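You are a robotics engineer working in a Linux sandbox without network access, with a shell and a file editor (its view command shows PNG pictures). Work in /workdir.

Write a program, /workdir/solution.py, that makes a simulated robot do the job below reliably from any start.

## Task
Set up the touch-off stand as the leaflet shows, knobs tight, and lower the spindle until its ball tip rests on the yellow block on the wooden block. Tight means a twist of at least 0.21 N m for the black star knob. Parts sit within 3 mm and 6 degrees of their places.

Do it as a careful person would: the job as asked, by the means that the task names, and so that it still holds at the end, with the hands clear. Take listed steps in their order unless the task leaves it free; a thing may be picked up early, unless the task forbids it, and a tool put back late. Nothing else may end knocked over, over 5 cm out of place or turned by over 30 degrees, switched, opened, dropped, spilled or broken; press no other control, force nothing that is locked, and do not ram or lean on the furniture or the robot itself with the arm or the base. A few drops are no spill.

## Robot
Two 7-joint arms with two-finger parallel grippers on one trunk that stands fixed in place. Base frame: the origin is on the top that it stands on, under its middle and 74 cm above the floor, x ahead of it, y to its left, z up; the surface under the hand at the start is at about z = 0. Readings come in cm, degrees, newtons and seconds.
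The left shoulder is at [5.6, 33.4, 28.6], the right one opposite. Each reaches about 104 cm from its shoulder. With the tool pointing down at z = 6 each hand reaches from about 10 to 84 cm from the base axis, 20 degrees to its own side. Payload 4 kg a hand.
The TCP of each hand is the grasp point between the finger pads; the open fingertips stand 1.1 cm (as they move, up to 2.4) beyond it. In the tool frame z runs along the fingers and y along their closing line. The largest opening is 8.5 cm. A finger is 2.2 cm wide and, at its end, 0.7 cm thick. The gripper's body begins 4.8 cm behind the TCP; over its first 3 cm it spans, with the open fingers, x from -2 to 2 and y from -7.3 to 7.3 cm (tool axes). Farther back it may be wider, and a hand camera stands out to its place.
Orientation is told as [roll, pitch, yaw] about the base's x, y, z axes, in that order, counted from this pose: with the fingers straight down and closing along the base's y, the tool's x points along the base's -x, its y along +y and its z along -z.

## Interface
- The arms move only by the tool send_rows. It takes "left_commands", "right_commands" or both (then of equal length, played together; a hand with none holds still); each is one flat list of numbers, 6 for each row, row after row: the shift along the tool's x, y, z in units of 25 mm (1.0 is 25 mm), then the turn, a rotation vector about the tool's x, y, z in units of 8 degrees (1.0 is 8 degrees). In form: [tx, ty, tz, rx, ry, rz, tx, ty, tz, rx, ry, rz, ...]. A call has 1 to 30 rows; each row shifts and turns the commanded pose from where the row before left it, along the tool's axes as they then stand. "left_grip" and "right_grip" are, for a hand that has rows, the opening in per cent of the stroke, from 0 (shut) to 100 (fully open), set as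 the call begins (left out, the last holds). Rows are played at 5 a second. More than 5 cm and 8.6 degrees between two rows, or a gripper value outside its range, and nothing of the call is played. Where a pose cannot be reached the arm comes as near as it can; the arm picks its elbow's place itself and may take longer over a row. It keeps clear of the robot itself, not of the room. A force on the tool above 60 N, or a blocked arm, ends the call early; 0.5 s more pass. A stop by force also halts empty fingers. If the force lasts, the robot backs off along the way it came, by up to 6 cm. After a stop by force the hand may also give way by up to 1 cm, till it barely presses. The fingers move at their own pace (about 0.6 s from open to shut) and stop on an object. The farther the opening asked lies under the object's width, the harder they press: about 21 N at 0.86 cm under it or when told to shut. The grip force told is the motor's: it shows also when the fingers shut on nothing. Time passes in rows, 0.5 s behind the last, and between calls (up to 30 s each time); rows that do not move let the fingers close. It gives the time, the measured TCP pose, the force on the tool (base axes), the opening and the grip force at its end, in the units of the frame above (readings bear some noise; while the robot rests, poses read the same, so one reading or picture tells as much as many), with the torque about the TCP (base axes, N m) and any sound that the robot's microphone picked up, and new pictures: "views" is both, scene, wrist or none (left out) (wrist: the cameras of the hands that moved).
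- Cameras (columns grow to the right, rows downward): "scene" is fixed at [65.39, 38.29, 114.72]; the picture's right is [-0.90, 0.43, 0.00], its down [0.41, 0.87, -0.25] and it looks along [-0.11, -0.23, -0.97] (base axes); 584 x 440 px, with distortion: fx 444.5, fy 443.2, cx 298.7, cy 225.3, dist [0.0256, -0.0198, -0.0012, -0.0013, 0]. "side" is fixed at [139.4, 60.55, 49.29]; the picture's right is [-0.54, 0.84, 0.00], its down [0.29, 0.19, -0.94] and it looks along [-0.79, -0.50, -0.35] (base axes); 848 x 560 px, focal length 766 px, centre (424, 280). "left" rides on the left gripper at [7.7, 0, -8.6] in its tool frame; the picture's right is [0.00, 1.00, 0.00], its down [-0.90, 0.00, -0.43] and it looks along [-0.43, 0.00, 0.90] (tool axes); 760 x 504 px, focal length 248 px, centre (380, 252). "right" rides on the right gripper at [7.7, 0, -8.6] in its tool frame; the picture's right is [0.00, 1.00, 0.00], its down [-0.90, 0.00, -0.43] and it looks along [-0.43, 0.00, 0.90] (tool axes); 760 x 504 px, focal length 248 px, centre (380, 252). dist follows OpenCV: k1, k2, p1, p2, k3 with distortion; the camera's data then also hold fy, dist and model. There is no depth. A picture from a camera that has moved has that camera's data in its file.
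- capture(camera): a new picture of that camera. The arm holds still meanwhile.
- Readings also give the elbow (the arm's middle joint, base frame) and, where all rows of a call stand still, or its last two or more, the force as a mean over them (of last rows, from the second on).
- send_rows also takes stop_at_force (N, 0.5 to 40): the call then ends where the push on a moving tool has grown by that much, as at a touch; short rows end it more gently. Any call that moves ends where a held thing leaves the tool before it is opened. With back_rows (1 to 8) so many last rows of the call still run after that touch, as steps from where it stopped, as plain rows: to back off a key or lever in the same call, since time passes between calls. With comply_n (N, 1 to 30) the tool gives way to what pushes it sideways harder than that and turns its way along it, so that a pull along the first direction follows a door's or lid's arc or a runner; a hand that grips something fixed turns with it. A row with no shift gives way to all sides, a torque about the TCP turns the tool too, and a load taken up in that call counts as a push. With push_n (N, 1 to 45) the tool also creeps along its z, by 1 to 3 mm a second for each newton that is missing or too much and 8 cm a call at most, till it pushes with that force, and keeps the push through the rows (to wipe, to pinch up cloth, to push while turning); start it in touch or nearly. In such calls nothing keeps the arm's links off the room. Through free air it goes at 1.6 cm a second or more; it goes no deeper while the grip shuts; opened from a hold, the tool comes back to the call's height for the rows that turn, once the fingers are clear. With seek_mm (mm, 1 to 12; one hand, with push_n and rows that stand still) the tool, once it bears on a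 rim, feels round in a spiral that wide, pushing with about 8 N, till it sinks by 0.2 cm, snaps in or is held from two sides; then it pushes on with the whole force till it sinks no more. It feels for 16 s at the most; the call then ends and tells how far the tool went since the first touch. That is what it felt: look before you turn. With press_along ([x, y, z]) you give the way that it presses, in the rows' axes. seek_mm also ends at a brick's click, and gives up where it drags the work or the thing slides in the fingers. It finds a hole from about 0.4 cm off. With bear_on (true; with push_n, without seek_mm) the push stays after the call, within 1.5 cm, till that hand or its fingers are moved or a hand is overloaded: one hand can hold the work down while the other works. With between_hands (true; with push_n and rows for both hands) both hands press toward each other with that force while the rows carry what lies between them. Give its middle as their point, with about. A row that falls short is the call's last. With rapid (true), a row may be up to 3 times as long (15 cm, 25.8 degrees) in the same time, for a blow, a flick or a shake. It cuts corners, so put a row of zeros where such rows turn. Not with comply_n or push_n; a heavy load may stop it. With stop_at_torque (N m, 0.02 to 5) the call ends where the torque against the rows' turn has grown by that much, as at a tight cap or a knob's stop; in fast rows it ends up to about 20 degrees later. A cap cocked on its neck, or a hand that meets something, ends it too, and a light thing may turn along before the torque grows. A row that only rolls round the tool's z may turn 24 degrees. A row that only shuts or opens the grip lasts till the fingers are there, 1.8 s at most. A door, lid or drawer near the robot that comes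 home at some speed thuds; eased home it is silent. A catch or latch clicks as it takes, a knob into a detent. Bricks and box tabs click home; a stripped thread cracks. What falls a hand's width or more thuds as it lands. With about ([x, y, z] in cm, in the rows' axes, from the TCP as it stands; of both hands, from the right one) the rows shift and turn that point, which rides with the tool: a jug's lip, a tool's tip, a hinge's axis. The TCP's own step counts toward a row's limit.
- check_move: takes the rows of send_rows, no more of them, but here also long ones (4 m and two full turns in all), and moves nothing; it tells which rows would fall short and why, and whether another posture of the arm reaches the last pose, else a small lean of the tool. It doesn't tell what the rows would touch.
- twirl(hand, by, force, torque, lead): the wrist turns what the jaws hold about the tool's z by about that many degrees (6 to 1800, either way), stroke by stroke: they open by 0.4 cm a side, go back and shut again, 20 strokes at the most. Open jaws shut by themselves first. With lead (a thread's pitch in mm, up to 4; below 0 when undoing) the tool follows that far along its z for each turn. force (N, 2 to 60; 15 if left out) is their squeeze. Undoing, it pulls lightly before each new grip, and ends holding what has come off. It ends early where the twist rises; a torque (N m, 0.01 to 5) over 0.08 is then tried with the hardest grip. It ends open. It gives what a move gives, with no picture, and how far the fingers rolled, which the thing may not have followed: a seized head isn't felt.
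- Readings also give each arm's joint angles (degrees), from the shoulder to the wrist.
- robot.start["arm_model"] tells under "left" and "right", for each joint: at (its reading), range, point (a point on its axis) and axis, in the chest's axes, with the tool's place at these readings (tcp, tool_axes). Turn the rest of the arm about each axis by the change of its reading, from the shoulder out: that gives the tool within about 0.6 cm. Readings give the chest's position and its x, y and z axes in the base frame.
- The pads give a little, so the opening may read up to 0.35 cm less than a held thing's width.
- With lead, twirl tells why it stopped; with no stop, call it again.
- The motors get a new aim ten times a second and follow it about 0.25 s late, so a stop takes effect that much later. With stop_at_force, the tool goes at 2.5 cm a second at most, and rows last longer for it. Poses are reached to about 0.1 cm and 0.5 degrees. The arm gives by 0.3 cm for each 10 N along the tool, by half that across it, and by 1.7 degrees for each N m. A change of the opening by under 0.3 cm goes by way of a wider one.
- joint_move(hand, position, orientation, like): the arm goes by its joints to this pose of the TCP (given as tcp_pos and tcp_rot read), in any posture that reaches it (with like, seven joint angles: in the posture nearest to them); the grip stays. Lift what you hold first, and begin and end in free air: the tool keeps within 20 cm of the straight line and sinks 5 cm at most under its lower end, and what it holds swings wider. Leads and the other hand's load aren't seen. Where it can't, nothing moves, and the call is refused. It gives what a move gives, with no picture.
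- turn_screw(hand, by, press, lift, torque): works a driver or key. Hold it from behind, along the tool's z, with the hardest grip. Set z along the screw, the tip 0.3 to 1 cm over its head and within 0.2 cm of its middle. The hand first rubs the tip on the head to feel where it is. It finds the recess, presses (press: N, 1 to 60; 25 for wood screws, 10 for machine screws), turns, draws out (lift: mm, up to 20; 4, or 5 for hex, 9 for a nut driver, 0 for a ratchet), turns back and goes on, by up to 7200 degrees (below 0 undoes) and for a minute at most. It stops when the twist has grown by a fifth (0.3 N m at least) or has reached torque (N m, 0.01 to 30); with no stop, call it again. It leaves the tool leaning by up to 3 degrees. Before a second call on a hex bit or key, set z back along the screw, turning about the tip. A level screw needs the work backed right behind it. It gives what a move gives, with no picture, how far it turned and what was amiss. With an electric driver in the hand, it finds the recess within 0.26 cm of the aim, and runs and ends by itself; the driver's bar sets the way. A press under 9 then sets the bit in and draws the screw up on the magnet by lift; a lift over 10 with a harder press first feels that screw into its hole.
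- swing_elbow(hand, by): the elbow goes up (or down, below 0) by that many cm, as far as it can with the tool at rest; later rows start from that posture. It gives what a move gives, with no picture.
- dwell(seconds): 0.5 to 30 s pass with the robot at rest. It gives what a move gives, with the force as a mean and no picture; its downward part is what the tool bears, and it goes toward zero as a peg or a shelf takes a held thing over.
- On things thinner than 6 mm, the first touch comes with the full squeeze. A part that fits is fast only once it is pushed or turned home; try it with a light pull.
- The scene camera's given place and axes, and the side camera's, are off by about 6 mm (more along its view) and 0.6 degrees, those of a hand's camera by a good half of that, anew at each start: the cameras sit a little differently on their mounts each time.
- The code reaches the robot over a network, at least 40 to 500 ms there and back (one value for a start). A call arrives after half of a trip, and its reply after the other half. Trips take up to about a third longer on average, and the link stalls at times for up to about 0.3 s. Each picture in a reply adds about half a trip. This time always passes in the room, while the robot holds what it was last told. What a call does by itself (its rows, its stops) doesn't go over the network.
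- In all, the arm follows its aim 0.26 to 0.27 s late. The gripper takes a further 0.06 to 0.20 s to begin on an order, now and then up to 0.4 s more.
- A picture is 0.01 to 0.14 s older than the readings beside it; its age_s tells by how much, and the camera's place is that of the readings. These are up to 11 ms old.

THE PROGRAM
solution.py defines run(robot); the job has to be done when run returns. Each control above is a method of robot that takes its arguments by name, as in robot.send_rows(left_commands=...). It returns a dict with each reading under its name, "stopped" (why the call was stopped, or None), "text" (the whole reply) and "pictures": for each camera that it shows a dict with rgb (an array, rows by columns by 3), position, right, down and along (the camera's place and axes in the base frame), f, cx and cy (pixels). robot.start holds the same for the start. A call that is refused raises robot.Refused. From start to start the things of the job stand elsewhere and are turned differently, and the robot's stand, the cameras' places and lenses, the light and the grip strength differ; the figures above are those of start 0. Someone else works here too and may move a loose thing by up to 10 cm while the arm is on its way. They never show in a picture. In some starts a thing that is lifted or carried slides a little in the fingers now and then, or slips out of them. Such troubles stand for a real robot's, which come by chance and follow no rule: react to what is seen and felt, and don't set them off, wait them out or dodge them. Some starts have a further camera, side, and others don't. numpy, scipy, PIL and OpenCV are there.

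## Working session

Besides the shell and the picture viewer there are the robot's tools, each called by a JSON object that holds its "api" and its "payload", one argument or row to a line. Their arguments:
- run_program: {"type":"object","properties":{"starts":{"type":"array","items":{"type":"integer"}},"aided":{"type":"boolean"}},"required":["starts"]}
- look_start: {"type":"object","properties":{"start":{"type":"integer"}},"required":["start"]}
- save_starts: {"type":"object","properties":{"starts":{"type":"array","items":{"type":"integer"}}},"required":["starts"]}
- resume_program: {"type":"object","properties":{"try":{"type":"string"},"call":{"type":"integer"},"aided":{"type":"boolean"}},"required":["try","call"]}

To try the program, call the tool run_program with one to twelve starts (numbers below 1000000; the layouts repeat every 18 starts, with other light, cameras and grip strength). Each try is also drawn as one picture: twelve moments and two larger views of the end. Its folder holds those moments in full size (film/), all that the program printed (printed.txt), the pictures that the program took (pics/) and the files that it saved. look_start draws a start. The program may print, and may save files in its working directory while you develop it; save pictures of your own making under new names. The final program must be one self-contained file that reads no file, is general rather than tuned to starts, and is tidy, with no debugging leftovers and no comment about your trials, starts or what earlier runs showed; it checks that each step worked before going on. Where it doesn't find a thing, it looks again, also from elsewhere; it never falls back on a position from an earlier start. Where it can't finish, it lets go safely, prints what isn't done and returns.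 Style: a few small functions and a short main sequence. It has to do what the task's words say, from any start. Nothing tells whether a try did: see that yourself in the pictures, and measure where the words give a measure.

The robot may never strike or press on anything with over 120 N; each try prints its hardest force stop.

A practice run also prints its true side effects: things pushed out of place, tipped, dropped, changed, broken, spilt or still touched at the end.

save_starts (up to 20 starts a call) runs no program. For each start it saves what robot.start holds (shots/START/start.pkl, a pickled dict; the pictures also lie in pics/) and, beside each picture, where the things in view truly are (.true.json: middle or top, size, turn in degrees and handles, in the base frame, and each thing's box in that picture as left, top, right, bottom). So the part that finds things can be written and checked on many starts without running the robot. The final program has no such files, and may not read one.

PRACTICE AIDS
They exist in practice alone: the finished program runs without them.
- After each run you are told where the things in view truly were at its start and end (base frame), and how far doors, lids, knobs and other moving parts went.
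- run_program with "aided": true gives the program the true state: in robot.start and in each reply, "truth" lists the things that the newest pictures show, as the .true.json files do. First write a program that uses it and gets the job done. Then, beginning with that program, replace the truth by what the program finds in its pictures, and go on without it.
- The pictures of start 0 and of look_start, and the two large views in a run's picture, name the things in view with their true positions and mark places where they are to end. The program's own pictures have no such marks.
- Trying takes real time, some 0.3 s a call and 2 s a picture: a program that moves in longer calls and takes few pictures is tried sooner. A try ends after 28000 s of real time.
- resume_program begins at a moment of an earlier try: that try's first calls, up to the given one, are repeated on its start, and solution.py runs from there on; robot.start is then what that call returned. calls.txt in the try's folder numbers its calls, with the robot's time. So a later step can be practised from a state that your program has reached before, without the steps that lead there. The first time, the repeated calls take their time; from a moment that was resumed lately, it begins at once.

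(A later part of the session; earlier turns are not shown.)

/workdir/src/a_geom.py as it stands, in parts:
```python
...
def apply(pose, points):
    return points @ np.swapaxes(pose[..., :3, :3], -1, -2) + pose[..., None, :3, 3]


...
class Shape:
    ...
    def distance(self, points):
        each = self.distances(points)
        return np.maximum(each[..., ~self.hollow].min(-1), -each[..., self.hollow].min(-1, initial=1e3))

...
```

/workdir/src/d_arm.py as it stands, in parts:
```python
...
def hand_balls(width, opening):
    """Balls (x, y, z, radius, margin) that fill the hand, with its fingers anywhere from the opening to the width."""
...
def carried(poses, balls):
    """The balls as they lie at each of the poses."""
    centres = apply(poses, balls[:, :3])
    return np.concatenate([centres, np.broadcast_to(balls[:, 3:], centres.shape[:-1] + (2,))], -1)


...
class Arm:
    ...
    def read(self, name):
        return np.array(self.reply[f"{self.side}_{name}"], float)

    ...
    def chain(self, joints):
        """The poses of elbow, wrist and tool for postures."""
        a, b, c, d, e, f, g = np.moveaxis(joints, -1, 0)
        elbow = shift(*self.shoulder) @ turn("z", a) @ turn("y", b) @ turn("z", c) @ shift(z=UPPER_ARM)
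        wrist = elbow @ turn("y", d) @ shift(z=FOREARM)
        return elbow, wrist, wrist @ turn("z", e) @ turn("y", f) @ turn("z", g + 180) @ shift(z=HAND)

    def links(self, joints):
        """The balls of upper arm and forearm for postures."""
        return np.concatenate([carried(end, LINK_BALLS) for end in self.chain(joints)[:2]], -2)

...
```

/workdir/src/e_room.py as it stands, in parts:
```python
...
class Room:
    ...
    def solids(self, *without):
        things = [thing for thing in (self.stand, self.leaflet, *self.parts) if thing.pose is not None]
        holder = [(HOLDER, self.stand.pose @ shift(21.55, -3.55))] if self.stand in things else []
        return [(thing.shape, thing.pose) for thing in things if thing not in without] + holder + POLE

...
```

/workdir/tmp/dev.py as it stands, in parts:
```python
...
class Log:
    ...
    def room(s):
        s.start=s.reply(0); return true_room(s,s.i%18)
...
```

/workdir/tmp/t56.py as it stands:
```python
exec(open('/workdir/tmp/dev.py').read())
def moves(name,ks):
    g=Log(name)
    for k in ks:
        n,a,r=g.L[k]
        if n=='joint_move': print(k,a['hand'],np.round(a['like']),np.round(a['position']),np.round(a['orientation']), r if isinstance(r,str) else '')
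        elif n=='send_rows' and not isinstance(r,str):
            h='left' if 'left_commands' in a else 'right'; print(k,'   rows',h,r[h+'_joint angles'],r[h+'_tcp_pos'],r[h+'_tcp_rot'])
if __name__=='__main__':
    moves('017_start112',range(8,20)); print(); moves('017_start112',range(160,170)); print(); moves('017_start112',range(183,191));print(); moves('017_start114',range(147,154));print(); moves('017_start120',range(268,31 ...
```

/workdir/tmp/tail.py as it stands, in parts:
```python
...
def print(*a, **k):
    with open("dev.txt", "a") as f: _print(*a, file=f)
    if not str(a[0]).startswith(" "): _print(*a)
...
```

{"api": "run_program", "payload": {
  "starts": [136,137,138,139,140,141,142,143,144,145,146,147]
}}

```text
start 136: the program ran to its end; ended at 834 s after 211 calls; force stops 0; side effects: none; picture: runs/019_start136/film.png
truly, at the start (base frame, cm): small wooden block middle [66.4, 24.3, 2.1], turned 29.0 degrees; yellow setting block middle [80.6, 23.5, 1.2], turned -111.0 degrees; blue bridge middle [91.9, 6.7, 0.8], turned 68.0 degrees; brass guide bushing middle [18.1, 11.7, 1.6], turned -120.0 degrees; bench spindle middle [38.2, 22.5, 1.8], turned -149.0 degrees; black star knob middle [26.6, 1.9, 1.2], turned -68.0 degrees; black star knob middle [9.8, 7.8, 1.2], turned 106.0 degrees; touch-off leaflet middle [43.9, -20.6, 13.3], turned 169.0 degrees
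truly, at the end (base frame, cm): small wooden block middle [50.0, 9.5, 3.5], turned 0.0 degrees; yellow setting block middle [50.0, 9.4, 6.2], turned -180.0 degrees; blue bridge middle [50.0, 9.5, 12.6], turned 0.0 degrees; brass guide bushing middle [50.0, 9.5, 12.8], turned -165.0 degrees; bench spindle middle [50.0, 9.5, 13.8], turned -120.0 degrees; black star knob middle [58.8, 9.5, 14.6], turned 22.0 degrees; black star knob middle [41.2, 9.5, 14.6], turned 147.0 degrees
the second knob left the fingers
The stand is set up and the spindle rests on the block.

start 137: the program ran to its end; ended at 788 s after 188 calls; force stops 0; side effects: none; picture: runs/019_start137/film.png
truly, at the start (base frame, cm): small wooden block middle [22.5, 6.3, 2.1], turned 159.0 degrees; yellow setting block middle [6.7, 9.6, 1.2], turned 32.0 degrees; blue bridge middle [44.1, 14.3, 0.8], turned 0.0 degrees; brass guide bushing middle [17.5, -49.2, 1.6], turned -18.0 degrees; bench spindle middle [14.5, -14.7, 1.8], turned -135.0 degrees; black star knob middle [34.5, -40.4, 1.2], turned 173.0 degrees; black star knob middle [37.9, -19.0, 1.2], turned -31.0 degrees; touch-off leaflet middle [54.8, -18.3, 13.3], turned -94.0 degrees
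truly, at the end (base frame, cm): small wooden block middle [25.5, -15.1, 3.5], turned 90.0 degrees; yellow setting block middle [25.5, -15.1, 6.2], turned 91.0 degrees; blue bridge middle [25.5, -15.0, 12.6], turned -90.0 degrees; brass guide bushing middle [25.5, -15.0, 12.8], turned 119.0 degrees; bench spindle middle [25.5, -14.9, 13.8], turned -70.0 degrees; black star knob middle [25.5, -6.2, 14.6], turned -54.0 degrees; black star knob middle [25.5, -23.8, 14.6], turned -53.0 degrees
The stand is set up and the spindle rests on the block.

start 138: the program ran to its end; ended at 948 s after 248 calls; force stops 0; side effects: none; picture: runs/019_start138/film.png
truly, at the start (base frame, cm): small wooden block middle [72.5, 25.1, 2.1], turned 117.0 degrees; yellow setting block middle [74.6, 11.8, 1.2], turned -25.0 degrees; blue bridge middle [88.4, -0.1, 0.8], turned -67.0 degrees; brass guide bushing middle [17.6, -1.7, 1.6], turned -17.0 degrees; bench spindle middle [13.3, 15.6, 1.8], turned -113.0 degrees; black star knob middle [31.4, -6.3, 1.2], turned 36.0 degrees; black star knob middle [25.6, 5.4, 1.2], turned -99.0 degrees; touch-off leaflet middle [55.5, -20.2, 13.3], turned 179.0 degrees
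truly, at the end (base frame, cm): small wooden block middle [50.0, 9.4, 3.5], turned -180.0 degrees; yellow setting block middle [50.1, 9.5, 6.2], turned 0.0 degrees; blue bridge middle [50.0, 9.5, 12.6], turned 0.0 degrees; brass guide bushing middle [50.0, 9.5, 12.8], turned 43.0 degrees; bench spindle middle [50.0, 9.5, 13.8], turned 144.0 degrees; black star knob middle [58.8, 9.5, 14.6], turned 112.0 degrees; black star knob middle [41.2, 9.5, 14.6], turned -70.0 degrees
the hand met something over the wooden block
the wooden block needs another grip
the spindle did not come home
the spindle did not come home
the spindle did not come home
the spindle is not where it seemed to be
The stand is set up and the spindle rests on the block.

start 139: the program ran to its end; ended at 762 s after 174 calls; force stops 0; side effects: none; picture: runs/019_start139/film.png
truly, at the start (base frame, cm): small wooden block middle [22.6, 33.1, 2.1], turned -35.0 degrees; yellow setting block middle [24.5, 44.1, 1.2], turned 141.0 degrees; blue bridge middle [39.5, 44.2, 0.8], turned 72.0 degrees; brass guide bushing middle [11.9, 1.1, 1.6], turned 145.0 degrees; bench spindle middle [8.4, 15.6, 1.8], turned 93.0 degrees; black star knob middle [36.7, -19.2, 1.2], turned 104.0 degrees; black star knob middle [15.0, -8.2, 1.2], turned -32.0 degrees; touch-off leaflet middle [48.8, 9.5, 13.3], turned -87.0 degrees
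truly, at the end (base frame, cm): small wooden block middle [25.4, 9.9, 3.5], turned -90.0 degrees; yellow setting block middle [25.4, 9.9, 6.2], turned 91.0 degrees; blue bridge middle [25.5, 9.9, 12.6], turned -90.0 degrees; brass guide bushing middle [25.6, 9.9, 12.8], turned 106.0 degrees; bench spindle middle [25.6, 9.9, 13.8], turned 176.0 degrees; black star knob middle [25.5, 1.2, 14.6], turned 127.0 degrees; black star knob middle [25.5, 18.8, 14.6], turned 48.0 degrees
The stand is set up and the spindle rests on the block.

start 140: the program ran to its end; ended at 1639 s after 501 calls; force stops 0; side effects: none; picture: runs/019_start140/film.png
truly, at the start (base frame, cm): small wooden block middle [6.8, 13.0, 2.1], turned 163.0 degrees; yellow setting block middle [19.6, 16.5, 1.2], turned 14.0 degrees; blue bridge middle [36.2, 28.8, 0.8], turned -24.0 degrees; brass guide bushing middle [34.7, -40.8, 1.6], turned -125.0 degrees; bench spindle middle [37.3, -22.4, 1.8], turned 138.0 degrees; black star knob middle [13.8, -1.4, 1.2], turned 141.0 degrees; black star knob middle [25.3, -41.7, 1.2], turned 144.0 degrees; touch-off leaflet middle [52.5, -2.4, 13.3], turned -96.0 degrees
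truly, at the end (base frame, cm): small wooden block middle [25.5, -5.1, 3.5], turned 90.0 degrees; yellow setting block middle [25.6, -5.1, 6.2], turned -89.0 degrees; blue bridge middle [25.5, -5.0, 12.6], turned -90.0 degrees; brass guide bushing middle [25.6, -5.0, 12.8], turned -52.0 degrees; bench spindle middle [25.6, -5.0, 13.8], turned -73.0 degrees; black star knob middle [25.5, 3.8, 14.6], turned 147.0 degrees; black star knob middle [25.5, -13.8, 14.6], turned -7.0 degrees
the second knob left the fingers
the second knob is not where it seemed to be
the knob did not screw down
the second knob is not where it seemed to be
the second knob left the fingers
the second knob needs another grip
the bushing left the fingers
the bushing left the fingers
the bushing left the fingers
The stand is set up and the spindle rests on the block.

start 141: the program ran to its end; ended at 797 s after 171 calls; force stops 0; side effects: none; picture: runs/019_start141/film.png
truly, at the start (base frame, cm): small wooden block middle [20.7, 54.0, 2.1], turned 7.0 degrees; yellow setting block middle [14.6, 21.4, 1.2], turned -162.0 degrees; blue bridge middle [29.6, 34.0, 0.8], turned 112.0 degrees; brass guide bushing middle [36.1, 6.2, 1.6], turned 81.0 degrees; bench spindle middle [19.9, -29.9, 1.8], turned 128.0 degrees; black star knob middle [14.3, -14.6, 1.2], turned 150.0 degrees; black star knob middle [29.5, -32.7, 1.2], turned -173.0 degrees; touch-off leaflet middle [51.9, 3.7, 13.3], turned -93.0 degrees
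truly, at the end (base frame, cm): small wooden block middle [25.5, 4.9, 3.5], turned -90.0 degrees; yellow setting block middle [25.5, 5.0, 6.2], turned -90.0 degrees; blue bridge middle [25.5, 5.0, 12.6], turned 90.0 degrees; brass guide bushing middle [25.5, 5.0, 12.8], turned 59.0 degrees; bench spindle middle [25.5, 4.9, 13.8], turned -178.0 degrees; black star knob middle [25.5, 13.8, 14.6], turned 153.0 degrees; black star knob middle [25.5, -3.8, 14.6], turned -114.0 degrees
The stand is set up and the spindle rests on the block.

start 142: the program ran to its end; ended at 844 s after 217 calls; force stops 0; side effects: none; picture: runs/019_start142/film.png
truly, at the start (base frame, cm): small wooden block middle [48.2, -32.6, 2.1], turned -132.0 degrees; yellow setting block middle [29.6, -22.7, 1.2], turned -111.0 degrees; blue bridge middle [28.7, -2.8, 0.8], turned 174.0 degrees; brass guide bushing middle [65.6, -21.6, 1.6], turned 99.0 degrees; bench spindle middle [65.1, -0.6, 2.1], turned 151.0 degrees; black star knob middle [96.2, 0.3, 1.2], turned 120.0 degrees; black star knob middle [55.3, 3.2, 1.2], turned -72.0 degrees; touch-off leaflet middle [54.9, 19.2, 13.3], turned -5.0 degrees
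truly, at the end (base frame, cm): small wooden block middle [60.1, -9.5, 3.5], turned 0.0 degrees; yellow setting block middle [60.0, -9.5, 6.2], turned -179.0 degrees; blue bridge middle [60.0, -9.5, 12.6], turned 180.0 degrees; brass guide bushing middle [60.1, -9.5, 12.8], turned 121.0 degrees; bench spindle middle [60.1, -9.6, 13.8], turned -169.0 degrees; black star knob middle [68.8, -9.5, 14.6], turned 158.0 degrees; black star knob middle [51.2, -9.5, 14.6], turned -68.0 degrees
The stand is set up and the spindle rests on the block.

start 143: the program ran to its end; ended at 701 s after 169 calls; force stops 0; side effects: none; picture: runs/019_start143/film.png
truly, at the start (base frame, cm): small wooden block middle [47.5, -1.6, 2.1], turned 3.0 degrees; yellow setting block middle [58.7, 26.3, 1.2], turned -47.0 degrees; blue bridge middle [79.4, -1.1, 0.8], turned 134.0 degrees; brass guide bushing middle [20.6, 6.8, 1.6], turned -119.0 degrees; bench spindle middle [-0.1, 12.9, 1.8], turned -175.0 degrees; black star knob middle [25.8, 22.2, 1.2], turned -156.0 degrees; black star knob middle [39.8, 22.8, 1.2], turned -137.0 degrees; touch-off leaflet middle [41.2, -21.7, 13.3], turned 168.0 degrees
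truly, at the end (base frame, cm): small wooden block middle [40.1, 9.5, 3.5], turned 0.0 degrees; yellow setting block middle [40.0, 9.5, 6.2], turned 1.0 degrees; blue bridge middle [40.0, 9.5, 12.6], turned 180.0 degrees; brass guide bushing middle [40.1, 9.5, 12.8], turned -73.0 degrees; bench spindle middle [40.0, 9.5, 13.8], turned -144.0 degrees; black star knob middle [31.2, 9.5, 14.6], turned -145.0 degrees; black star knob middle [48.8, 9.5, 14.6], turned -116.0 degrees
The stand is set up and the spindle rests on the block.

start 144: the program ran to its end; ended at 940 s after 248 calls; force stops 0; side effects: none; picture: runs/019_start144/film.png
truly, at the start (base frame, cm): small wooden block middle [66.4, 23.0, 2.1], turned -9.0 degrees; yellow setting block middle [89.2, 14.8, 1.2], turned 20.0 degrees; blue bridge middle [87.8, -1.0, 0.8], turned 34.0 degrees; brass guide bushing middle [30.4, -1.8, 1.6], turned 175.0 degrees; bench spindle middle [56.2, -3.8, 1.8], turned -120.0 degrees; black star knob middle [22.3, 2.2, 1.2], turned 134.0 degrees; black star knob middle [21.0, 17.7, 1.2], turned 110.0 degrees; touch-off leaflet middle [49.7, -20.5, 13.3], turned 171.0 degrees
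truly, at the end (base frame, cm): small wooden block middle [49.9, 9.5, 3.5], turned 0.0 degrees; yellow setting block middle [49.9, 9.6, 6.2], turned 0.0 degrees; blue bridge middle [50.0, 9.6, 12.6], turned 0.0 degrees; brass guide bushing middle [50.0, 9.5, 12.8], turned 98.0 degrees; bench spindle middle [50.0, 9.5, 13.8], turned -21.0 degrees; black star knob middle [58.8, 9.5, 14.6], turned 110.0 degrees; black star knob middle [41.2, 9.5, 14.6], turned 79.0 degrees
the hand met something over the wooden block
the wooden block needs another grip
the bushing did not come home
the bushing did not come home
the bushing did not come home
The stand is set up and the spindle rests on the block.

start 145: the program ran to its end; ended at 1030 s after 399 calls; force stops 0; side effects: none; picture: runs/019_start145/film.png
truly, at the start (base frame, cm): small wooden block middle [68.0, 20.2, 2.1], turned 66.0 degrees; yellow setting block middle [83.3, 27.1, 1.2], turned -65.0 degrees; blue bridge middle [85.5, 0.2, 0.8], turned -102.0 degrees; brass guide bushing middle [20.8, -10.8, 1.6], turned -16.0 degrees; bench spindle middle [48.8, 7.3, 3.2], turned 5.0 degrees; black star knob middle [16.7, 4.3, 1.2], turned -66.0 degrees; black star knob middle [23.6, 22.7, 1.2], turned 100.0 degrees; touch-off leaflet middle [54.8, -19.5, 13.3], turned -175.0 degrees
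truly, at the end (base frame, cm): small wooden block middle [50.0, 9.5, 3.5], turned 1.0 degrees; yellow setting block middle [50.0, 9.5, 6.2], turned -178.0 degrees; blue bridge middle [50.0, 9.5, 12.6], turned 180.0 degrees; brass guide bushing middle [50.0, 9.5, 12.8], turned -20.0 degrees; bench spindle middle [13.3, 31.1, 1.8], turned -19.0 degrees; black star knob middle [41.2, 9.5, 14.6], turned -39.0 degrees; black star knob middle [58.8, 9.5, 14.6], turned 156.0 degrees
the spindle left the fingers
the spindle is not where it seemed to be
the left arm finds no way
the left arm finds no way
the left arm finds no way
the left arm finds no way
the left arm finds no way
the left arm finds no way
the left arm finds no way
the left arm finds no way
the left arm finds no way
the left arm finds no way
the left arm finds no way
the left arm finds no way
the left arm finds no way
the left arm finds no way
the left arm finds no way
the left arm finds no way
the left arm finds no way
the left arm finds no way
the left arm finds no way
the left arm finds no way
the left arm finds no way
the left arm finds no way
the left arm finds no way
the left arm finds no way
the left arm finds no way
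the left arm finds no way
the left arm finds no way
the left arm finds no way
the left arm finds no way
the left arm finds no way
the left arm finds no way
the left arm finds no way
the left arm finds no way
the left arm finds no way
the left arm finds no way
Not in place: spindle

start 146: the program ran to its end; ended at 797 s after 186 calls; force stops 0; side effects: none; picture: runs/019_start146/film.png
truly, at the start (base frame, cm): small wooden block middle [69.3, 16.1, 2.1], turned 80.0 degrees; yellow setting block middle [54.1, 21.6, 1.2], turned -165.0 degrees; blue bridge middle [88.9, 18.7, 0.8], turned -14.0 degrees; brass guide bushing middle [37.7, 22.0, 1.6], turned -171.0 degrees; bench spindle middle [59.3, -2.0, 1.8], turned 66.0 degrees; black star knob middle [30.9, 4.5, 1.2], turned 91.0 degrees; black star knob middle [17.9, 23.0, 1.2], turned 118.0 degrees; touch-off leaflet middle [47.0, -17.9, 13.3], turned 178.0 degrees
truly, at the end (base frame, cm): small wooden block middle [50.0, 9.5, 3.5], turned 0.0 degrees; yellow setting block middle [50.1, 9.5, 6.2], turned -180.0 degrees; blue bridge middle [50.0, 9.5, 12.6], turned 0.0 degrees; brass guide bushing middle [50.0, 9.6, 12.8], turned 159.0 degrees; bench spindle middle [50.0, 9.6, 13.8], turned 142.0 degrees; black star knob middle [41.2, 9.5, 14.6], turned 83.0 degrees; black star knob middle [58.8, 9.5, 14.6], turned 98.0 degrees
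the fingers missed the bridge
The stand is set up and the spindle rests on the block.

start 147: the program ran to its end; ended at 778 s after 196 calls; force stops 0; side effects: none; picture: runs/019_start147/film.png
truly, at the start (base frame, cm): small wooden block middle [53.7, -32.7, 2.1], turned -176.0 degrees; yellow setting block middle [54.2, 1.3, 1.2], turned -14.0 degrees; blue bridge middle [29.3, -8.9, 0.8], turned 98.0 degrees; brass guide bushing middle [58.6, -24.1, 1.6], turned -4.0 degrees; bench spindle middle [68.5, -19.2, 1.8], turned 86.0 degrees; black star knob middle [96.4, 0.3, 1.2], turned -19.0 degrees; black star knob middle [65.0, 1.2, 1.2], turned -3.0 degrees; touch-off leaflet middle [58.9, 16.6, 13.3], turned 2.0 degrees
truly, at the end (base frame, cm): small wooden block middle [60.1, -9.5, 3.5], turned -180.0 degrees; yellow setting block middle [60.1, -9.4, 6.2], turned 1.0 degrees; blue bridge middle [60.0, -9.5, 12.6], turned 0.0 degrees; brass guide bushing middle [60.0, -9.5, 12.8], turned -5.0 degrees; bench spindle middle [60.0, -9.6, 13.8], turned 151.0 degrees; black star knob middle [51.2, -9.5, 14.6], turned -83.0 degrees; black star knob middle [68.8, -9.5, 14.6], turned 6.0 degrees
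the bushing did not come home
The stand is set up and the spindle rests on the block.
```

```bash
cd /workdir; ls runs/019_start145; awk '/installed bushing/{f=1} f' runs/019_start145/dev.txt | cut -c1-200 | head -50; grep -c REFUSED runs/019_*/dev.txt
```

```text
calls.txt
dev.txt
film
film.png
log.pkl
pics
printed.txt
solution.py
  [174 t748/705] == installed bushing True cpu 34
  [177 t756/714] recognise spindle merit 0.85 shown 1.00 moved [0.12 0.14 0.  ] tilt 90
  [177 t756/714] study spindle [51.8  26.29  1.82] 
  [184 t770/724] picked spindle left tilt 45 width 3.6 off [-0.08  0.   -0.11  0.   -0.2   0.  ]
      stop 185 joint_move stopped (left hand): the held thing left the tool; the commanded pose  [46.49, 21.3, 22.76] [0.5, -0.1, 0.1] [-0.06, -0.01, -0.03] ['heard: thud']
the spindle left the fingers
  [189 t773/734] found spindle [30.6  24.16  1.82] tilt 90 
  [192 t786/745] recognise spindle merit -0.08 shown 0.87 moved [ 0.04 -0.    0.  ] tilt 90
the spindle is not where it seemed to be
  [196 t786/752] found spindle [13.02 32.21  1.82] tilt 90 
      REFUSED 197 joint_move it found no way there; nothing moved
      REFUSED 199 joint_move it found no way there; nothing moved
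      REFUSED 201 joint_move it found no way there; nothing moved
the left arm finds no way
      REFUSED 202 joint_move it found no way there; nothing moved
      REFUSED 204 joint_move it found no way there; nothing moved
      REFUSED 206 joint_move it found no way there; nothing moved
the left arm finds no way
      REFUSED 208 joint_move it found no way there; nothing moved
      REFUSED 210 joint_move it found no way there; nothing moved
      REFUSED 212 joint_move it found no way there; nothing moved
the left arm finds no way
      REFUSED 214 joint_move it found no way there; nothing moved
      REFUSED 216 joint_move it found no way there; nothing moved
      REFUSED 218 joint_move it found no way there; nothing moved
the left arm finds no way
      REFUSED 220 joint_move it found no way there; nothing moved
      REFUSED 222 joint_move it found no way there; nothing moved
      REFUSED 224 joint_move it found no way there; nothing moved
the left arm finds no way
      REFUSED 226 joint_move it found no way there; nothing moved
      REFUSED 228 joint_move it found no way there; nothing moved
      REFUSED 230 joint_move it found no way there; nothing moved
the left arm finds no way
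      REFUSED 232 joint_move it found no way there; nothing moved
      REFUSED 234 joint_move it found no way there; nothing moved
      REFUSED 236 joint_move it found no way there; nothing moved
the left arm finds no way
      REFUSED 237 joint_move it found no way there; nothing moved
      REFUSED 239 joint_move it found no way there; nothing moved
      REFUSED 241 joint_move it found no way there; nothing moved
the left arm finds no way
      REFUSED 242 joint_move it found no way there; nothing moved
      REFUSED 244 joint_move it found no way there; nothing moved
      REFUSED 246 joint_move it found no way there; nothing moved
the left arm finds no way
      REFUSED 248 joint_move it found no way there; nothing moved
      REFUSED 250 joint_move it found no way there; nothing moved
      REFUSED 252 joint_move it found no way there; nothing moved
the left arm finds no way
runs/019_start136/dev.txt:0
runs/019_start137/dev.txt:0
runs/019_start138/dev.txt:0
runs/019_start139/dev.txt:0
runs/019_start140/dev.txt:0
runs/019_start141/dev.txt:0
runs/019_start142/dev.txt:0
runs/019_start143/dev.txt:0
runs/019_start144/dev.txt:0
runs/019_start145/dev.txt:105
runs/019_start146/dev.txt:0
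runs/019_start147/dev.txt:0
```

```bash
cd /workdir; echo == 138; awk '/installed bushing/{f=1} f' runs/019_start138/dev.txt | cut -c1-180; echo == 144;  awk '/installed second/{f=1} /installed bushing/{exit} f' runs/019_start144/dev.txt | cut -c1-180
```

```text
== 138
  [177 t759/721] == installed bushing True cpu 32
  [181 t771/736] recognise spindle merit 0.50 shown 1.00 moved [-0.04  0.02  0.  ] tilt 90
  [181 t771/736] study spindle [ 6.21 18.54  1.82] 
  [188 t786/748] picked spindle right tilt 38 width 3.65 off [-0.03 -0.   -0.01  0.    0.    0.  ]
  [191 t792/758] gauge 0.36 -0.03 0.18 -0.01 0.18 slid [-0.16  0.    0.12] ry -16.5 
  [195 t806/772] lowered False off [-0.02 -0.02 -0.88 -0.04  0.14  0.24] tool tilt 69
the spindle did not come home
  [198 t812/782] gauge 0.22 0.09 0.27 0.00 0.20 slid [-0. -0. -0.] ry 0.0 
  [202 t827/793] lowered False off [-0.01  0.03 -0.9  -0.11 -0.16 -0.05] tool tilt 69
the spindle did not come home
  [205 t833/803] gauge 0.28 0.05 0.20 -0.00 0.28 slid [-0.  0. -0.] ry 0.0 
  [209 t846/813] lowered False off [-0.02 -0.01 -0.91 -0.11 -0.06  0.05] tool tilt 69
the spindle did not come home
  [213 t861/830] gauge 0.28 0.09 0.21 0.07 0.22 slid [ 0.3  -0.    0.79] ry 8.8 
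  [217 t871/839] lowered False off [ 0.98  0.06  0.04  0.1  -0.05 -0.35] tool tilt 30
  [219 t877/843] laid down
  [222 t883/852] recognise spindle merit 0.50 shown 1.00 moved [ 0.3  -0.13  0.97] tilt 90
the spindle is not where it seemed to be
  [226 t883/859] found spindle [20.2   9.94  1.82] tilt 90 
  [230 t898/870] recognise spindle merit 0.73 shown 1.00 moved [-0.23  0.07  0.  ] tilt 90
  [230 t898/870] study spindle [19.97 10.    1.82] 
  [237 t912/879] picked spindle right tilt 15 width 3.51 off [-0.04  0.   -0.02  0.    0.1  -0.  ]
  [240 t921/886] gauge 0.55 0.64 0.63 0.71 0.68 slid [-0.09  0.    0.02] ry 0.4 
      stop 244 send_rows stopped in row 29 (right hand): the force on the tool changed by as mu [49.23, 8.66, 16.89] [1.3, 0.1, -3.0] [-0.01, 0.0, 0.01] []
  [244 t932/895] lowered True off [-0.02 -0.08 -0.06 -0.26 -0.23  0.27] tool tilt 75
  [247 t939/900] seated? spindle True 0.65 [-0.16  0.03 -0.07  0.49  1.23 -0.  ] 
  [247 t939/900] == installed spindle True cpu 53
The stand is set up and the spindle rests on the block.
  [248 t948/904] end 14:22:37
== 144
  [161 t746/711] == installed second knob True cpu 30
  [164 t753/722] recognise bushing merit 0.81 shown 1.00 moved [ 0.08 -0.05  0.  ] tilt 0
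  [164 t753/722] study bushing [30.35 -1.83  1.55] 
  [171 t769/734] picked bushing right tilt 0 width 5.02 off [ 0.05  0.    0.02  0.   -0.    0.  ]
  [174 t774/740] gauge 0.64 0.71 0.72 0.70 0.73 slid [-0.   -0.    0.08] ry -1.2 
      stop 178 send_rows stopped in row 10 (right hand): the force on the tool changed by as mu [49.99, 9.5, 16.76] [-1.0, 0.3, -1.1] [0.0, 0.03, 0.01] []
  [178 t783/749] lowered True off [-0.   -0.01  1.25 -0.1   0.05 -0.11] tool tilt 1
  [179 t783/751] gauge 0.51 0.69 0.69 0.73 0.64 slid [-0.    0.    0.08] ry 5.1 
the bushing did not come home
  [182 t788/758] gauge 0.73 0.74 0.61 0.73 0.61 slid [-0. -0. -0.] ry -0.0 
      stop 186 send_rows stopped in row 9 (right hand): the force on the tool changed by as muc [50.06, 9.53, 16.71] [-0.8, 0.8, 0.5] [0.02, 0.0, 0.0] []
  [186 t797/767] lowered True off [ 0.02  0.02  1.13 -0.1  -0.04 -0.  ] tool tilt 4
  [187 t797/768] gauge 0.54 0.68 0.71 0.71 0.72 slid [ 0.   -0.    0.04] ry 4.8 
the bushing did not come home
  [190 t803/775] gauge 0.74 0.75 0.76 0.76 0.77 slid [-0. -0.  0.] ry -0.0 
      stop 194 send_rows stopped in row 9 (right hand): the force on the tool changed by as muc [50.56, 9.48, 16.83] [0.2, -0.8, -1.5] [0.02, 0.0, -0.01] []
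  [194 t812/783] lowered True off [ 0.06  0.01  1.23  0.49 -0.06  0.01] tool tilt 9
  [195 t812/784] gauge 0.72 0.72 0.71 0.74 0.72 slid [-0. -0.  0.] ry -0.0 
the bushing did not come home
  [199 t820/793] gauge 0.72 0.73 0.74 0.76 0.76 slid [-0. -0.  0.] ry -0.0 
      stop 203 send_rows stopped in row 7 (right hand): the force on the tool changed by as muc [13.32, 14.37, 3.48] [-0.2, -0.8, -1.2] [0.01, -0.02, -0.01] []
  [203 t830/801] lowered True off [ 0.1  -0.11 -0.22 -0.2   0.04  0.03] tool tilt 9
  [205 t835/804] laid down
  [208 t840/811] recognise bushing merit 0.85 shown 1.00 moved [0.14 0.23 0.22] tilt 0
  [208 t840/811] study bushing [13.28 14.27  1.55] 
  [215 t856/821] picked bushing right tilt 0 width 5.05 off [0.06 0.   0.16 0.   0.2  0.  ]
  [218 t862/827] gauge 0.65 0.71 0.72 0.73 0.73 slid [0. 0. 0.] ry 0.0 
      stop 222 send_rows stopped in row 13 (right hand): the force on the tool changed by as mu [50.08, 9.54, 15.47] [-0.7, 0.8, 0.3] [-0.02, 0.05, -0.05] []
  [222 t872/836] lowered True off [-0.02 -0.03  0.18 -0.   -0.2  -0.11] tool tilt 0
  [225 t877/841] seated? bushing True 0.70 [-0.06 -0.04  0.07  0.18 -0.19  0.  ] 
```

View /workdir/runs/019_start145/film.png

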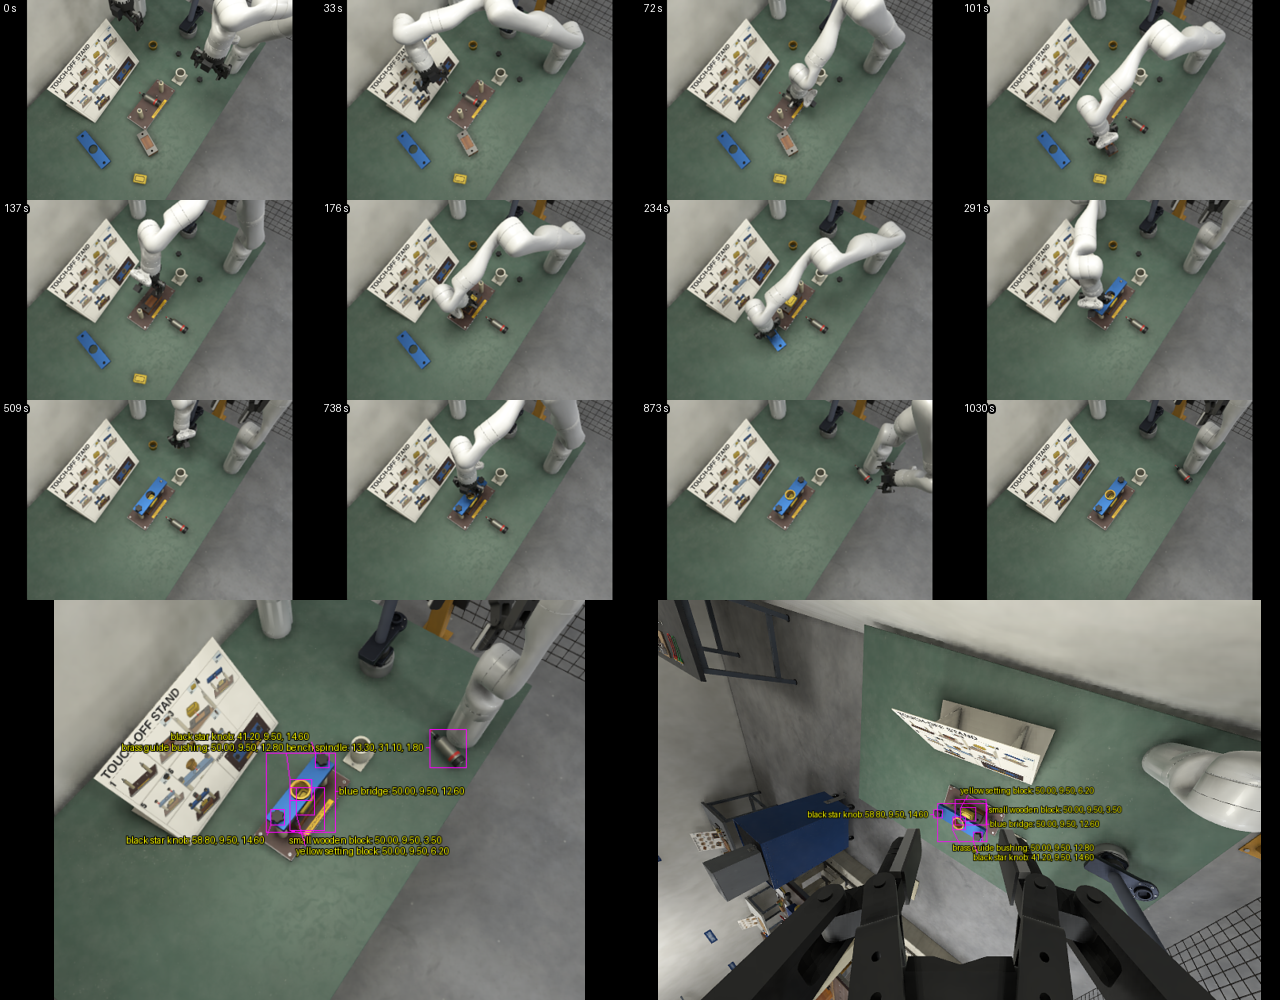

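```bash
cd /workdir; export OMP_NUM_THREADS=1 OPENBLAS_NUM_THREADS=1; python3 - <<'P'
exec(open('/workdir/tmp/t56.py').read().split("if __name__")[0])
moves('019_start145',range(184,232)); print('...'); moves('019_start145',range(380,400))
g=Log('019_start145'); room=g.room(); arm=room.arms[0]
for k in range(197,400):
    n,a,r=g.L[k]
    if n=='joint_move' and k<260:
        q=np.array(a['like'])*arm.signs; T=arm.chain(q)[2]; B=carried(T,hand_balls(8.5,8.5)); sh,P=arm.solids(q)[0]
        d=sh.distance(apply(inv(P),B[:,:3]))-B[:,3]; Lk=arm.links(q)[5:]; d2=sh.distance(apply(inv(P),Lk[:,:3]))-6
        print(k,isinstance(r,str),q.round(),'hand gap %.1f ball %d z %.0f'%(d.min(),d.argmin(),B[d.argmin(),2]),'forearm %.1f'%d2.min())
P
```

```text
184    rows left [-23.3, 46.4, -1.2, 96.5, -44.5, 65.8, 142.5] [51.59, 30.02, 10.59] [-0.5, 44.8, 89.1]
185 left [24. 21. -0. 84.  9. 80. 90.] [47. 19. 30.] [ 5. -8. 64.] 
190 left [-23.  38.   0. 120. -34.  62. -17.] [32. 27. 11.] [   0.  -45. -113.] 
191    rows left [-22.9, 38.0, -0.2, 120.1, -33.3, 62.1, -17.2] [31.98, 27.45, 10.64] [-0.2, -44.9, -113.3]
197 left [-58.  34.   0. 135. -12.  56.  -3.] [15. 37. 11.] [   0.  -45. -109.] it found no way there; nothing moved
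198 left [-46.  29.  -1. 131. -20.  59.  -8.] [22. 36. 12.] [   2.  -40. -111.] 
199 left [-58.  34.   0. 135. -12.  56.  -3.] [15. 37. 11.] [   0.  -45. -109.] it found no way there; nothing moved
200 left [-56.  27.   5. 135. -11.  55.  -8.] [15. 41. 11.] [  -4.  -36. -100.] 
201 left [-58.  34.   0. 135. -12.  56.  -3.] [15. 37. 11.] [   0.  -45. -109.] it found no way there; nothing moved
202 left [-82.  38. -33. 135.   4.  55. -27.] [15. 37. 11.] [   0.  -45. -109.] it found no way there; nothing moved
203 left [-71.  28. -15. 135.  -3.  54. -17.] [15. 41. 11.] [  -3.  -37. -104.] 
204 left [-82.  38. -33. 135.   4.  55. -27.] [15. 37. 11.] [   0.  -45. -109.] it found no way there; nothing moved
205 left [-76.  28. -22. 135.   1.  51. -23.] [15. 42. 11.] [  -4.  -33. -103.] 
206 left [-82.  38. -33. 135.   4.  55. -27.] [15. 37. 11.] [   0.  -45. -109.] it found no way there; nothing moved
207 left [-48.  34.   8. 133. -18.  55.  -2.] [18. 38. 10.] [  -2.  -41. -105.] 
208 left [-33.  38.  33. 135. -24.  62.  19.] [15. 37. 11.] [   0.  -45. -109.] it found no way there; nothing moved
209 left [-36.  32.  25. 134. -27.  61.  15.] [19. 38. 11.] [   7.  -40. -113.] 
210 left [-33.  38.  33. 135. -24.  62.  19.] [15. 37. 11.] [   0.  -45. -109.] it found no way there; nothing moved
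211 left [-34.  32.  30. 131. -25.  63.  16.] [18. 40. 12.] [   6.  -38. -113.] 
212 left [-33.  38.  33. 135. -24.  62.  19.] [15. 37. 11.] [   0.  -45. -109.] it found no way there; nothing moved
213 left [-78.  32. -29. 125.   6.  62.  94.] [17. 45. 12.] [ 33.  15. 133.] 
214 left [-97.  57. -57. 131.  19.  64. 127.] [15. 37. 10.] [ 0. 53. 71.] it found no way there; nothing moved
215 left [-78.  34. -36. 127.   9.  64. 103.] [16. 43. 13.] [ 32.  22. 117.] 
216 left [-97.  57. -57. 131.  19.  64. 127.] [15. 37. 10.] [ 0. 53. 71.] it found no way there; nothing moved
217 left [-89.  42. -47. 128.  14.  64. 116.] [15. 41. 12.] [ 24.  37. 100.] 
218 left [-97.  57. -57. 131.  19.  64. 127.] [15. 37. 10.] [ 0. 53. 71.] it found no way there; nothing moved
219 left [-55.  38.  24. 120. -17.  73.  66.] [15. 47. 12.] [  40.  -23. -162.] 
220 left [-16.  52.  63. 135. -34.  75.  42.] [15. 37. 11.] [   0.  -45. -109.] it found no way there; nothing moved
221 left [-33.  44.  45. 129. -26.  74.  52.] [15. 40. 12.] [  27.  -42. -139.] 
222 left [-16.  52.  63. 135. -34.  75.  42.] [15. 37. 11.] [   0.  -45. -109.] it found no way there; nothing moved
223 left [-20.  44.  59. 134. -32.  73.  46.] [16. 39. 12.] [  11.  -41. -120.] 
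224 left [-16.  52.  63. 135. -34.  75.  42.] [15. 37. 11.] [   0.  -45. -109.] it found no way there; nothing moved
225 left [-17.  33.  58. 137. -30.  67.  31.] [17. 39. 13.] [   6.  -35. -110.] 
226 left [ -7.  29.  42. 139. -21.  56.  -7.] [15. 37. 11.] [ -17.  -29. -100.] it found no way there; nothing moved
227 left [ -6.  25.  43. 137. -23.  55.  -2.] [18. 38. 12.] [  -9.  -27. -108.] 
228 left [ -7.  29.  42. 139. -21.  56.  -7.] [15. 37. 11.] [ -17.  -29. -100.] it found no way there; nothing moved
229 left [ -7.  17.  42. 140. -21.  55.  -4.] [18. 37. 14.] [  -3.  -25. -109.] 
230 left [ -7.  29.  42. 139. -21.  56.  -7.] [15. 37. 11.] [ -17.  -29. -100.] it found no way there; nothing moved
231 left [  5.  34.  61. 127. -26.  60.   2.] [22. 46. 12.] [ -13.  -17. -106.] 
...
380 left [-100.   52.  -63.  135.   21.   60.  -57.] [15. 37. 11.] [  -0.  -45. -109.] it found no way there; nothing moved
381 left [-64.  29.  -1. 126.  -8.  67. -87.] [16. 43. 14.] [-41.  -6. -22.] 
382 left [ -20.   57.   57.  131.  -33.   78. -138.] [15. 37. 10.] [ 0. 52. 71.] it found no way there; nothing moved
383 left [ -39.   40.   33.  128.  -22.   73. -116.] [16. 39. 13.] [-43.  32.  17.] 
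384 left [ -20.   57.   57.  131.  -33.   78. -138.] [15. 37. 10.] [ 0. 52. 71.] it found no way there; nothing moved
385 left [ -26.   52.   50.  128.  -36.   81. -132.] [19. 38. 11.] [-24.  49.  51.] 
386 left [ -20.   57.   57.  131.  -33.   78. -138.] [15. 37. 10.] [ 0. 52. 71.] it found no way there; nothing moved
387 left [-14.  26.  46. 134. -28.  65. -59.] [20. 38. 14.] [-31. -12. -34.] 
388 left [ -7.  29.  42. 139. -21.  56.  -7.] [15. 37. 11.] [ -17.  -29. -100.] it found no way there; nothing moved
389 left [-12.  22.  45. 136. -25.  62. -46.] [19. 38. 14.] [-25. -18. -52.] 
390 left [ -7.  29.  42. 139. -21.  56.  -7.] [15. 37. 11.] [ -17.  -29. -100.] it found no way there; nothing moved
391 left [-10.  20.  42. 137. -19.  55. -29.] [18. 40. 13.] [-16. -20. -80.] 
392 left [ -7.  29.  42. 139. -21.  56.  -7.] [15. 37. 11.] [ -17.  -29. -100.] it found no way there; nothing moved
393 left [ -1.  25.  55. 136. -28.  62.  -5.] [19. 37. 14.] [ -9. -27. -95.] 
394 left [ 10.  45.  72. 139. -33.  67.  18.] [15. 37. 11.] [ -17.  -29. -100.] it found no way there; nothing moved
395 left [  1.  29.  61. 142. -34.  55.   0.] [18. 38. 11.] [ -9. -22. -89.] 
396 left [ 10.  45.  72. 139. -33.  67.  18.] [15. 37. 11.] [ -17.  -29. -100.] it found no way there; nothing moved
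397 left [  9.  39.  71. 136. -31.  66.  17.] [17. 39. 12.] [ -12.  -27. -105.] 
398 left [ 10.  45.  72. 139. -33.  67.  18.] [15. 37. 11.] [ -17.  -29. -100.] it found no way there; nothing moved
399 left [ 12. -10.   0.  55.   0. 108.  14.] [34. 27. 65.] [ -7.  26. 152.] 
197 True [ 58.  34.   0. 135. -12.  56.  -3.] hand gap 0.2 ball 33 z 11 forearm 18.3
198 False [ 46.  29.  -1. 131. -20.  59.  -8.] hand gap 5.9 ball 33 z 12 forearm 20.8
199 True [ 58.  34.   0. 135. -12.  56.  -3.] hand gap 0.2 ball 33 z 11 forearm 18.3
200 False [ 56.  27.   5. 135. -11.  55.  -8.] hand gap 2.8 ball 33 z 12 forearm 18.7
201 True [ 58.  34.   0. 135. -12.  56.  -3.] hand gap 0.2 ball 33 z 11 forearm 18.3
202 True [ 82.  38. -33. 135.   4.  55. -27.] hand gap 0.2 ball 33 z 11 forearm 18.3
203 False [ 71.  28. -15. 135.  -3.  54. -17.] hand gap 2.8 ball 33 z 11 forearm 18.7
204 True [ 82.  38. -33. 135.   4.  55. -27.] hand gap 0.2 ball 33 z 11 forearm 18.3
205 False [ 76.  28. -22. 135.   1.  51. -23.] hand gap 4.1 ball 33 z 11 forearm 18.6
206 True [ 82.  38. -33. 135.   4.  55. -27.] hand gap 0.2 ball 33 z 11 forearm 18.3
207 False [ 48.  34.   8. 133. -18.  55.  -2.] hand gap 2.8 ball 33 z 10 forearm 19.2
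208 True [ 33.  38.  33. 135. -24.  62.  19.] hand gap 0.2 ball 33 z 11 forearm 18.3
209 False [ 36.  32.  25. 134. -27.  61.  15.] hand gap 4.0 ball 33 z 11 forearm 19.1
210 True [ 33.  38.  33. 135. -24.  62.  19.] hand gap 0.2 ball 33 z 11 forearm 18.3
211 False [ 34.  32.  30. 131. -25.  63.  16.] hand gap 4.9 ball 33 z 11 forearm 20.4
212 True [ 33.  38.  33. 135. -24.  62.  19.] hand gap 0.2 ball 33 z 11 forearm 18.3
213 False [ 78.  32. -29. 125.   6.  62.  94.] hand gap 6.3 ball 4 z 14 forearm 23.6
214 True [ 97.  57. -57. 131.  19.  64. 127.] hand gap 0.1 ball 4 z 11 forearm 20.4
215 False [ 78.  34. -36. 127.   9.  64. 103.] hand gap 4.3 ball 4 z 15 forearm 22.9
216 True [ 97.  57. -57. 131.  19.  64. 127.] hand gap 0.1 ball 4 z 11 forearm 20.4
217 False [ 89.  42. -47. 128.  14.  64. 116.] hand gap 2.9 ball 4 z 13 forearm 21.9
218 True [ 97.  57. -57. 131.  19.  64. 127.] hand gap 0.1 ball 4 z 11 forearm 20.4
219 False [ 55.  38.  24. 120. -17.  73.  66.] hand gap 8.5 ball 0 z 15 forearm 25.4
220 True [ 16.  52.  63. 135. -34.  75.  42.] hand gap 0.2 ball 33 z 11 forearm 18.3
221 False [ 33.  44.  45. 129. -26.  74.  52.] hand gap 3.8 ball 33 z 11 forearm 21.7
222 True [ 16.  52.  63. 135. -34.  75.  42.] hand gap 0.2 ball 33 z 11 forearm 18.3
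223 False [ 20.  44.  59. 134. -32.  73.  46.] hand gap 2.3 ball 33 z 11 forearm 19.0
224 True [ 16.  52.  63. 135. -34.  75.  42.] hand gap 0.2 ball 33 z 11 forearm 18.3
225 False [ 17.  33.  58. 137. -30.  67.  31.] hand gap 2.7 ball 33 z 13 forearm 17.8
226 True [  7.  29.  42. 139. -21.  56.  -7.] hand gap 0.4 ball 33 z 12 forearm 16.5
227 False [  6.  25.  43. 137. -23.  55.  -2.] hand gap 3.5 ball 33 z 12 forearm 17.6
228 True [  7.  29.  42. 139. -21.  56.  -7.] hand gap 0.4 ball 33 z 12 forearm 16.5
229 False [  7.  17.  42. 140. -21.  55.  -4.] hand gap 2.5 ball 33 z 13 forearm 16.4
230 True [  7.  29.  42. 139. -21.  56.  -7.] hand gap 0.4 ball 33 z 12 forearm 16.5
231 False [ -5.  34.  61. 127. -26.  60.   2.] hand gap 11.9 ball 33 z 12 forearm 23.2
232 True [-10.  45.  72. 139. -33.  67.  18.] hand gap 0.4 ball 33 z 12 forearm 16.5
233 False [ -6.  33.  64. 130. -25.  62.   8.] hand gap 8.9 ball 33 z 13 forearm 21.7
234 True [-10.  45.  72. 139. -33.  67.  18.] hand gap 0.4 ball 33 z 12 forearm 16.5
235 False [ -6.  36.  70. 131. -24.  61.  13.] hand gap 8.7 ball 33 z 14 forearm 20.8
236 True [-10.  45.  72. 139. -33.  67.  18.] hand gap 0.4 ball 33 z 12 forearm 16.5
237 True [ 58.  34.   0. 135. -12.  56.  -3.] hand gap 0.2 ball 33 z 11 forearm 18.3
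238 False [  6.  33.  56. 134. -17.  61.   8.] hand gap 4.1 ball 33 z 14 forearm 19.0
239 True [ 58.  34.   0. 135. -12.  56.  -3.] hand gap 0.2 ball 33 z 11 forearm 18.3
240 False [ 14.  25.  44. 134. -15.  57.   4.] hand gap 5.9 ball 33 z 13 forearm 19.5
241 True [ 58.  34.   0. 135. -12.  56.  -3.] hand gap 0.2 ball 33 z 11 forearm 18.3
242 True [ 33.  38.  33. 135. -24.  62.  19.] hand gap 0.2 ball 33 z 11 forearm 18.3
243 False [ 27.  33.  34. 131. -27.  70.  10.] hand gap 3.6 ball 33 z 14 forearm 20.6
244 True [ 33.  38.  33. 135. -24.  62.  19.] hand gap 0.2 ball 33 z 11 forearm 18.3
245 False [ 32.  29.  33. 134. -25.  64.  16.] hand gap 2.9 ball 33 z 13 forearm 19.0
246 True [ 33.  38.  33. 135. -24.  62.  19.] hand gap 0.2 ball 33 z 11 forearm 18.3
247 False [ 43.  28.  15. 134. -17.  56.   1.] hand gap 3.7 ball 33 z 11 forearm 19.1
248 True [ 82.  38. -33. 135.   4.  55. -27.] hand gap 0.2 ball 33 z 11 forearm 18.3
249 False [ 68.  27. -17. 135.  -4.  51. -15.] hand gap 4.2 ball 33 z 11 forearm 18.7
250 True [ 82.  38. -33. 135.   4.  55. -27.] hand gap 0.2 ball 33 z 11 forearm 18.3
251 False [ 76.  28. -24. 135.   0.  52. -21.] hand gap 3.3 ball 33 z 11 forearm 18.5
252 True [ 82.  38. -33. 135.   4.  55. -27.] hand gap 0.2 ball 33 z 11 forearm 18.3
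253 False [ 82.  34. -35. 127.   8.  55. -32.] hand gap 9.5 ball 33 z 10 forearm 22.8
254 True [100.  52. -63. 135.  21.  60. -57.] hand gap 0.2 ball 33 z 11 forearm 18.3
255 False [100.  43. -53. 131.  16.  62. -50.] hand gap 3.0 ball 33 z 12 forearm 20.6
256 True [100.  52. -63. 135.  21.  60. -57.] hand gap 0.2 ball 33 z 11 forearm 18.3
257 False [ 97.  43. -55. 134.  20.  60. -52.] hand gap 2.5 ball 33 z 11 forearm 19.1
258 True [100.  52. -63. 135.  21.  60. -57.] hand gap 0.2 ball 33 z 11 forearm 18.3
259 False [ 54.  26.   2. 126. -17.  57. -94.] hand gap 10.6 ball 47 z 18 forearm 23.3
```

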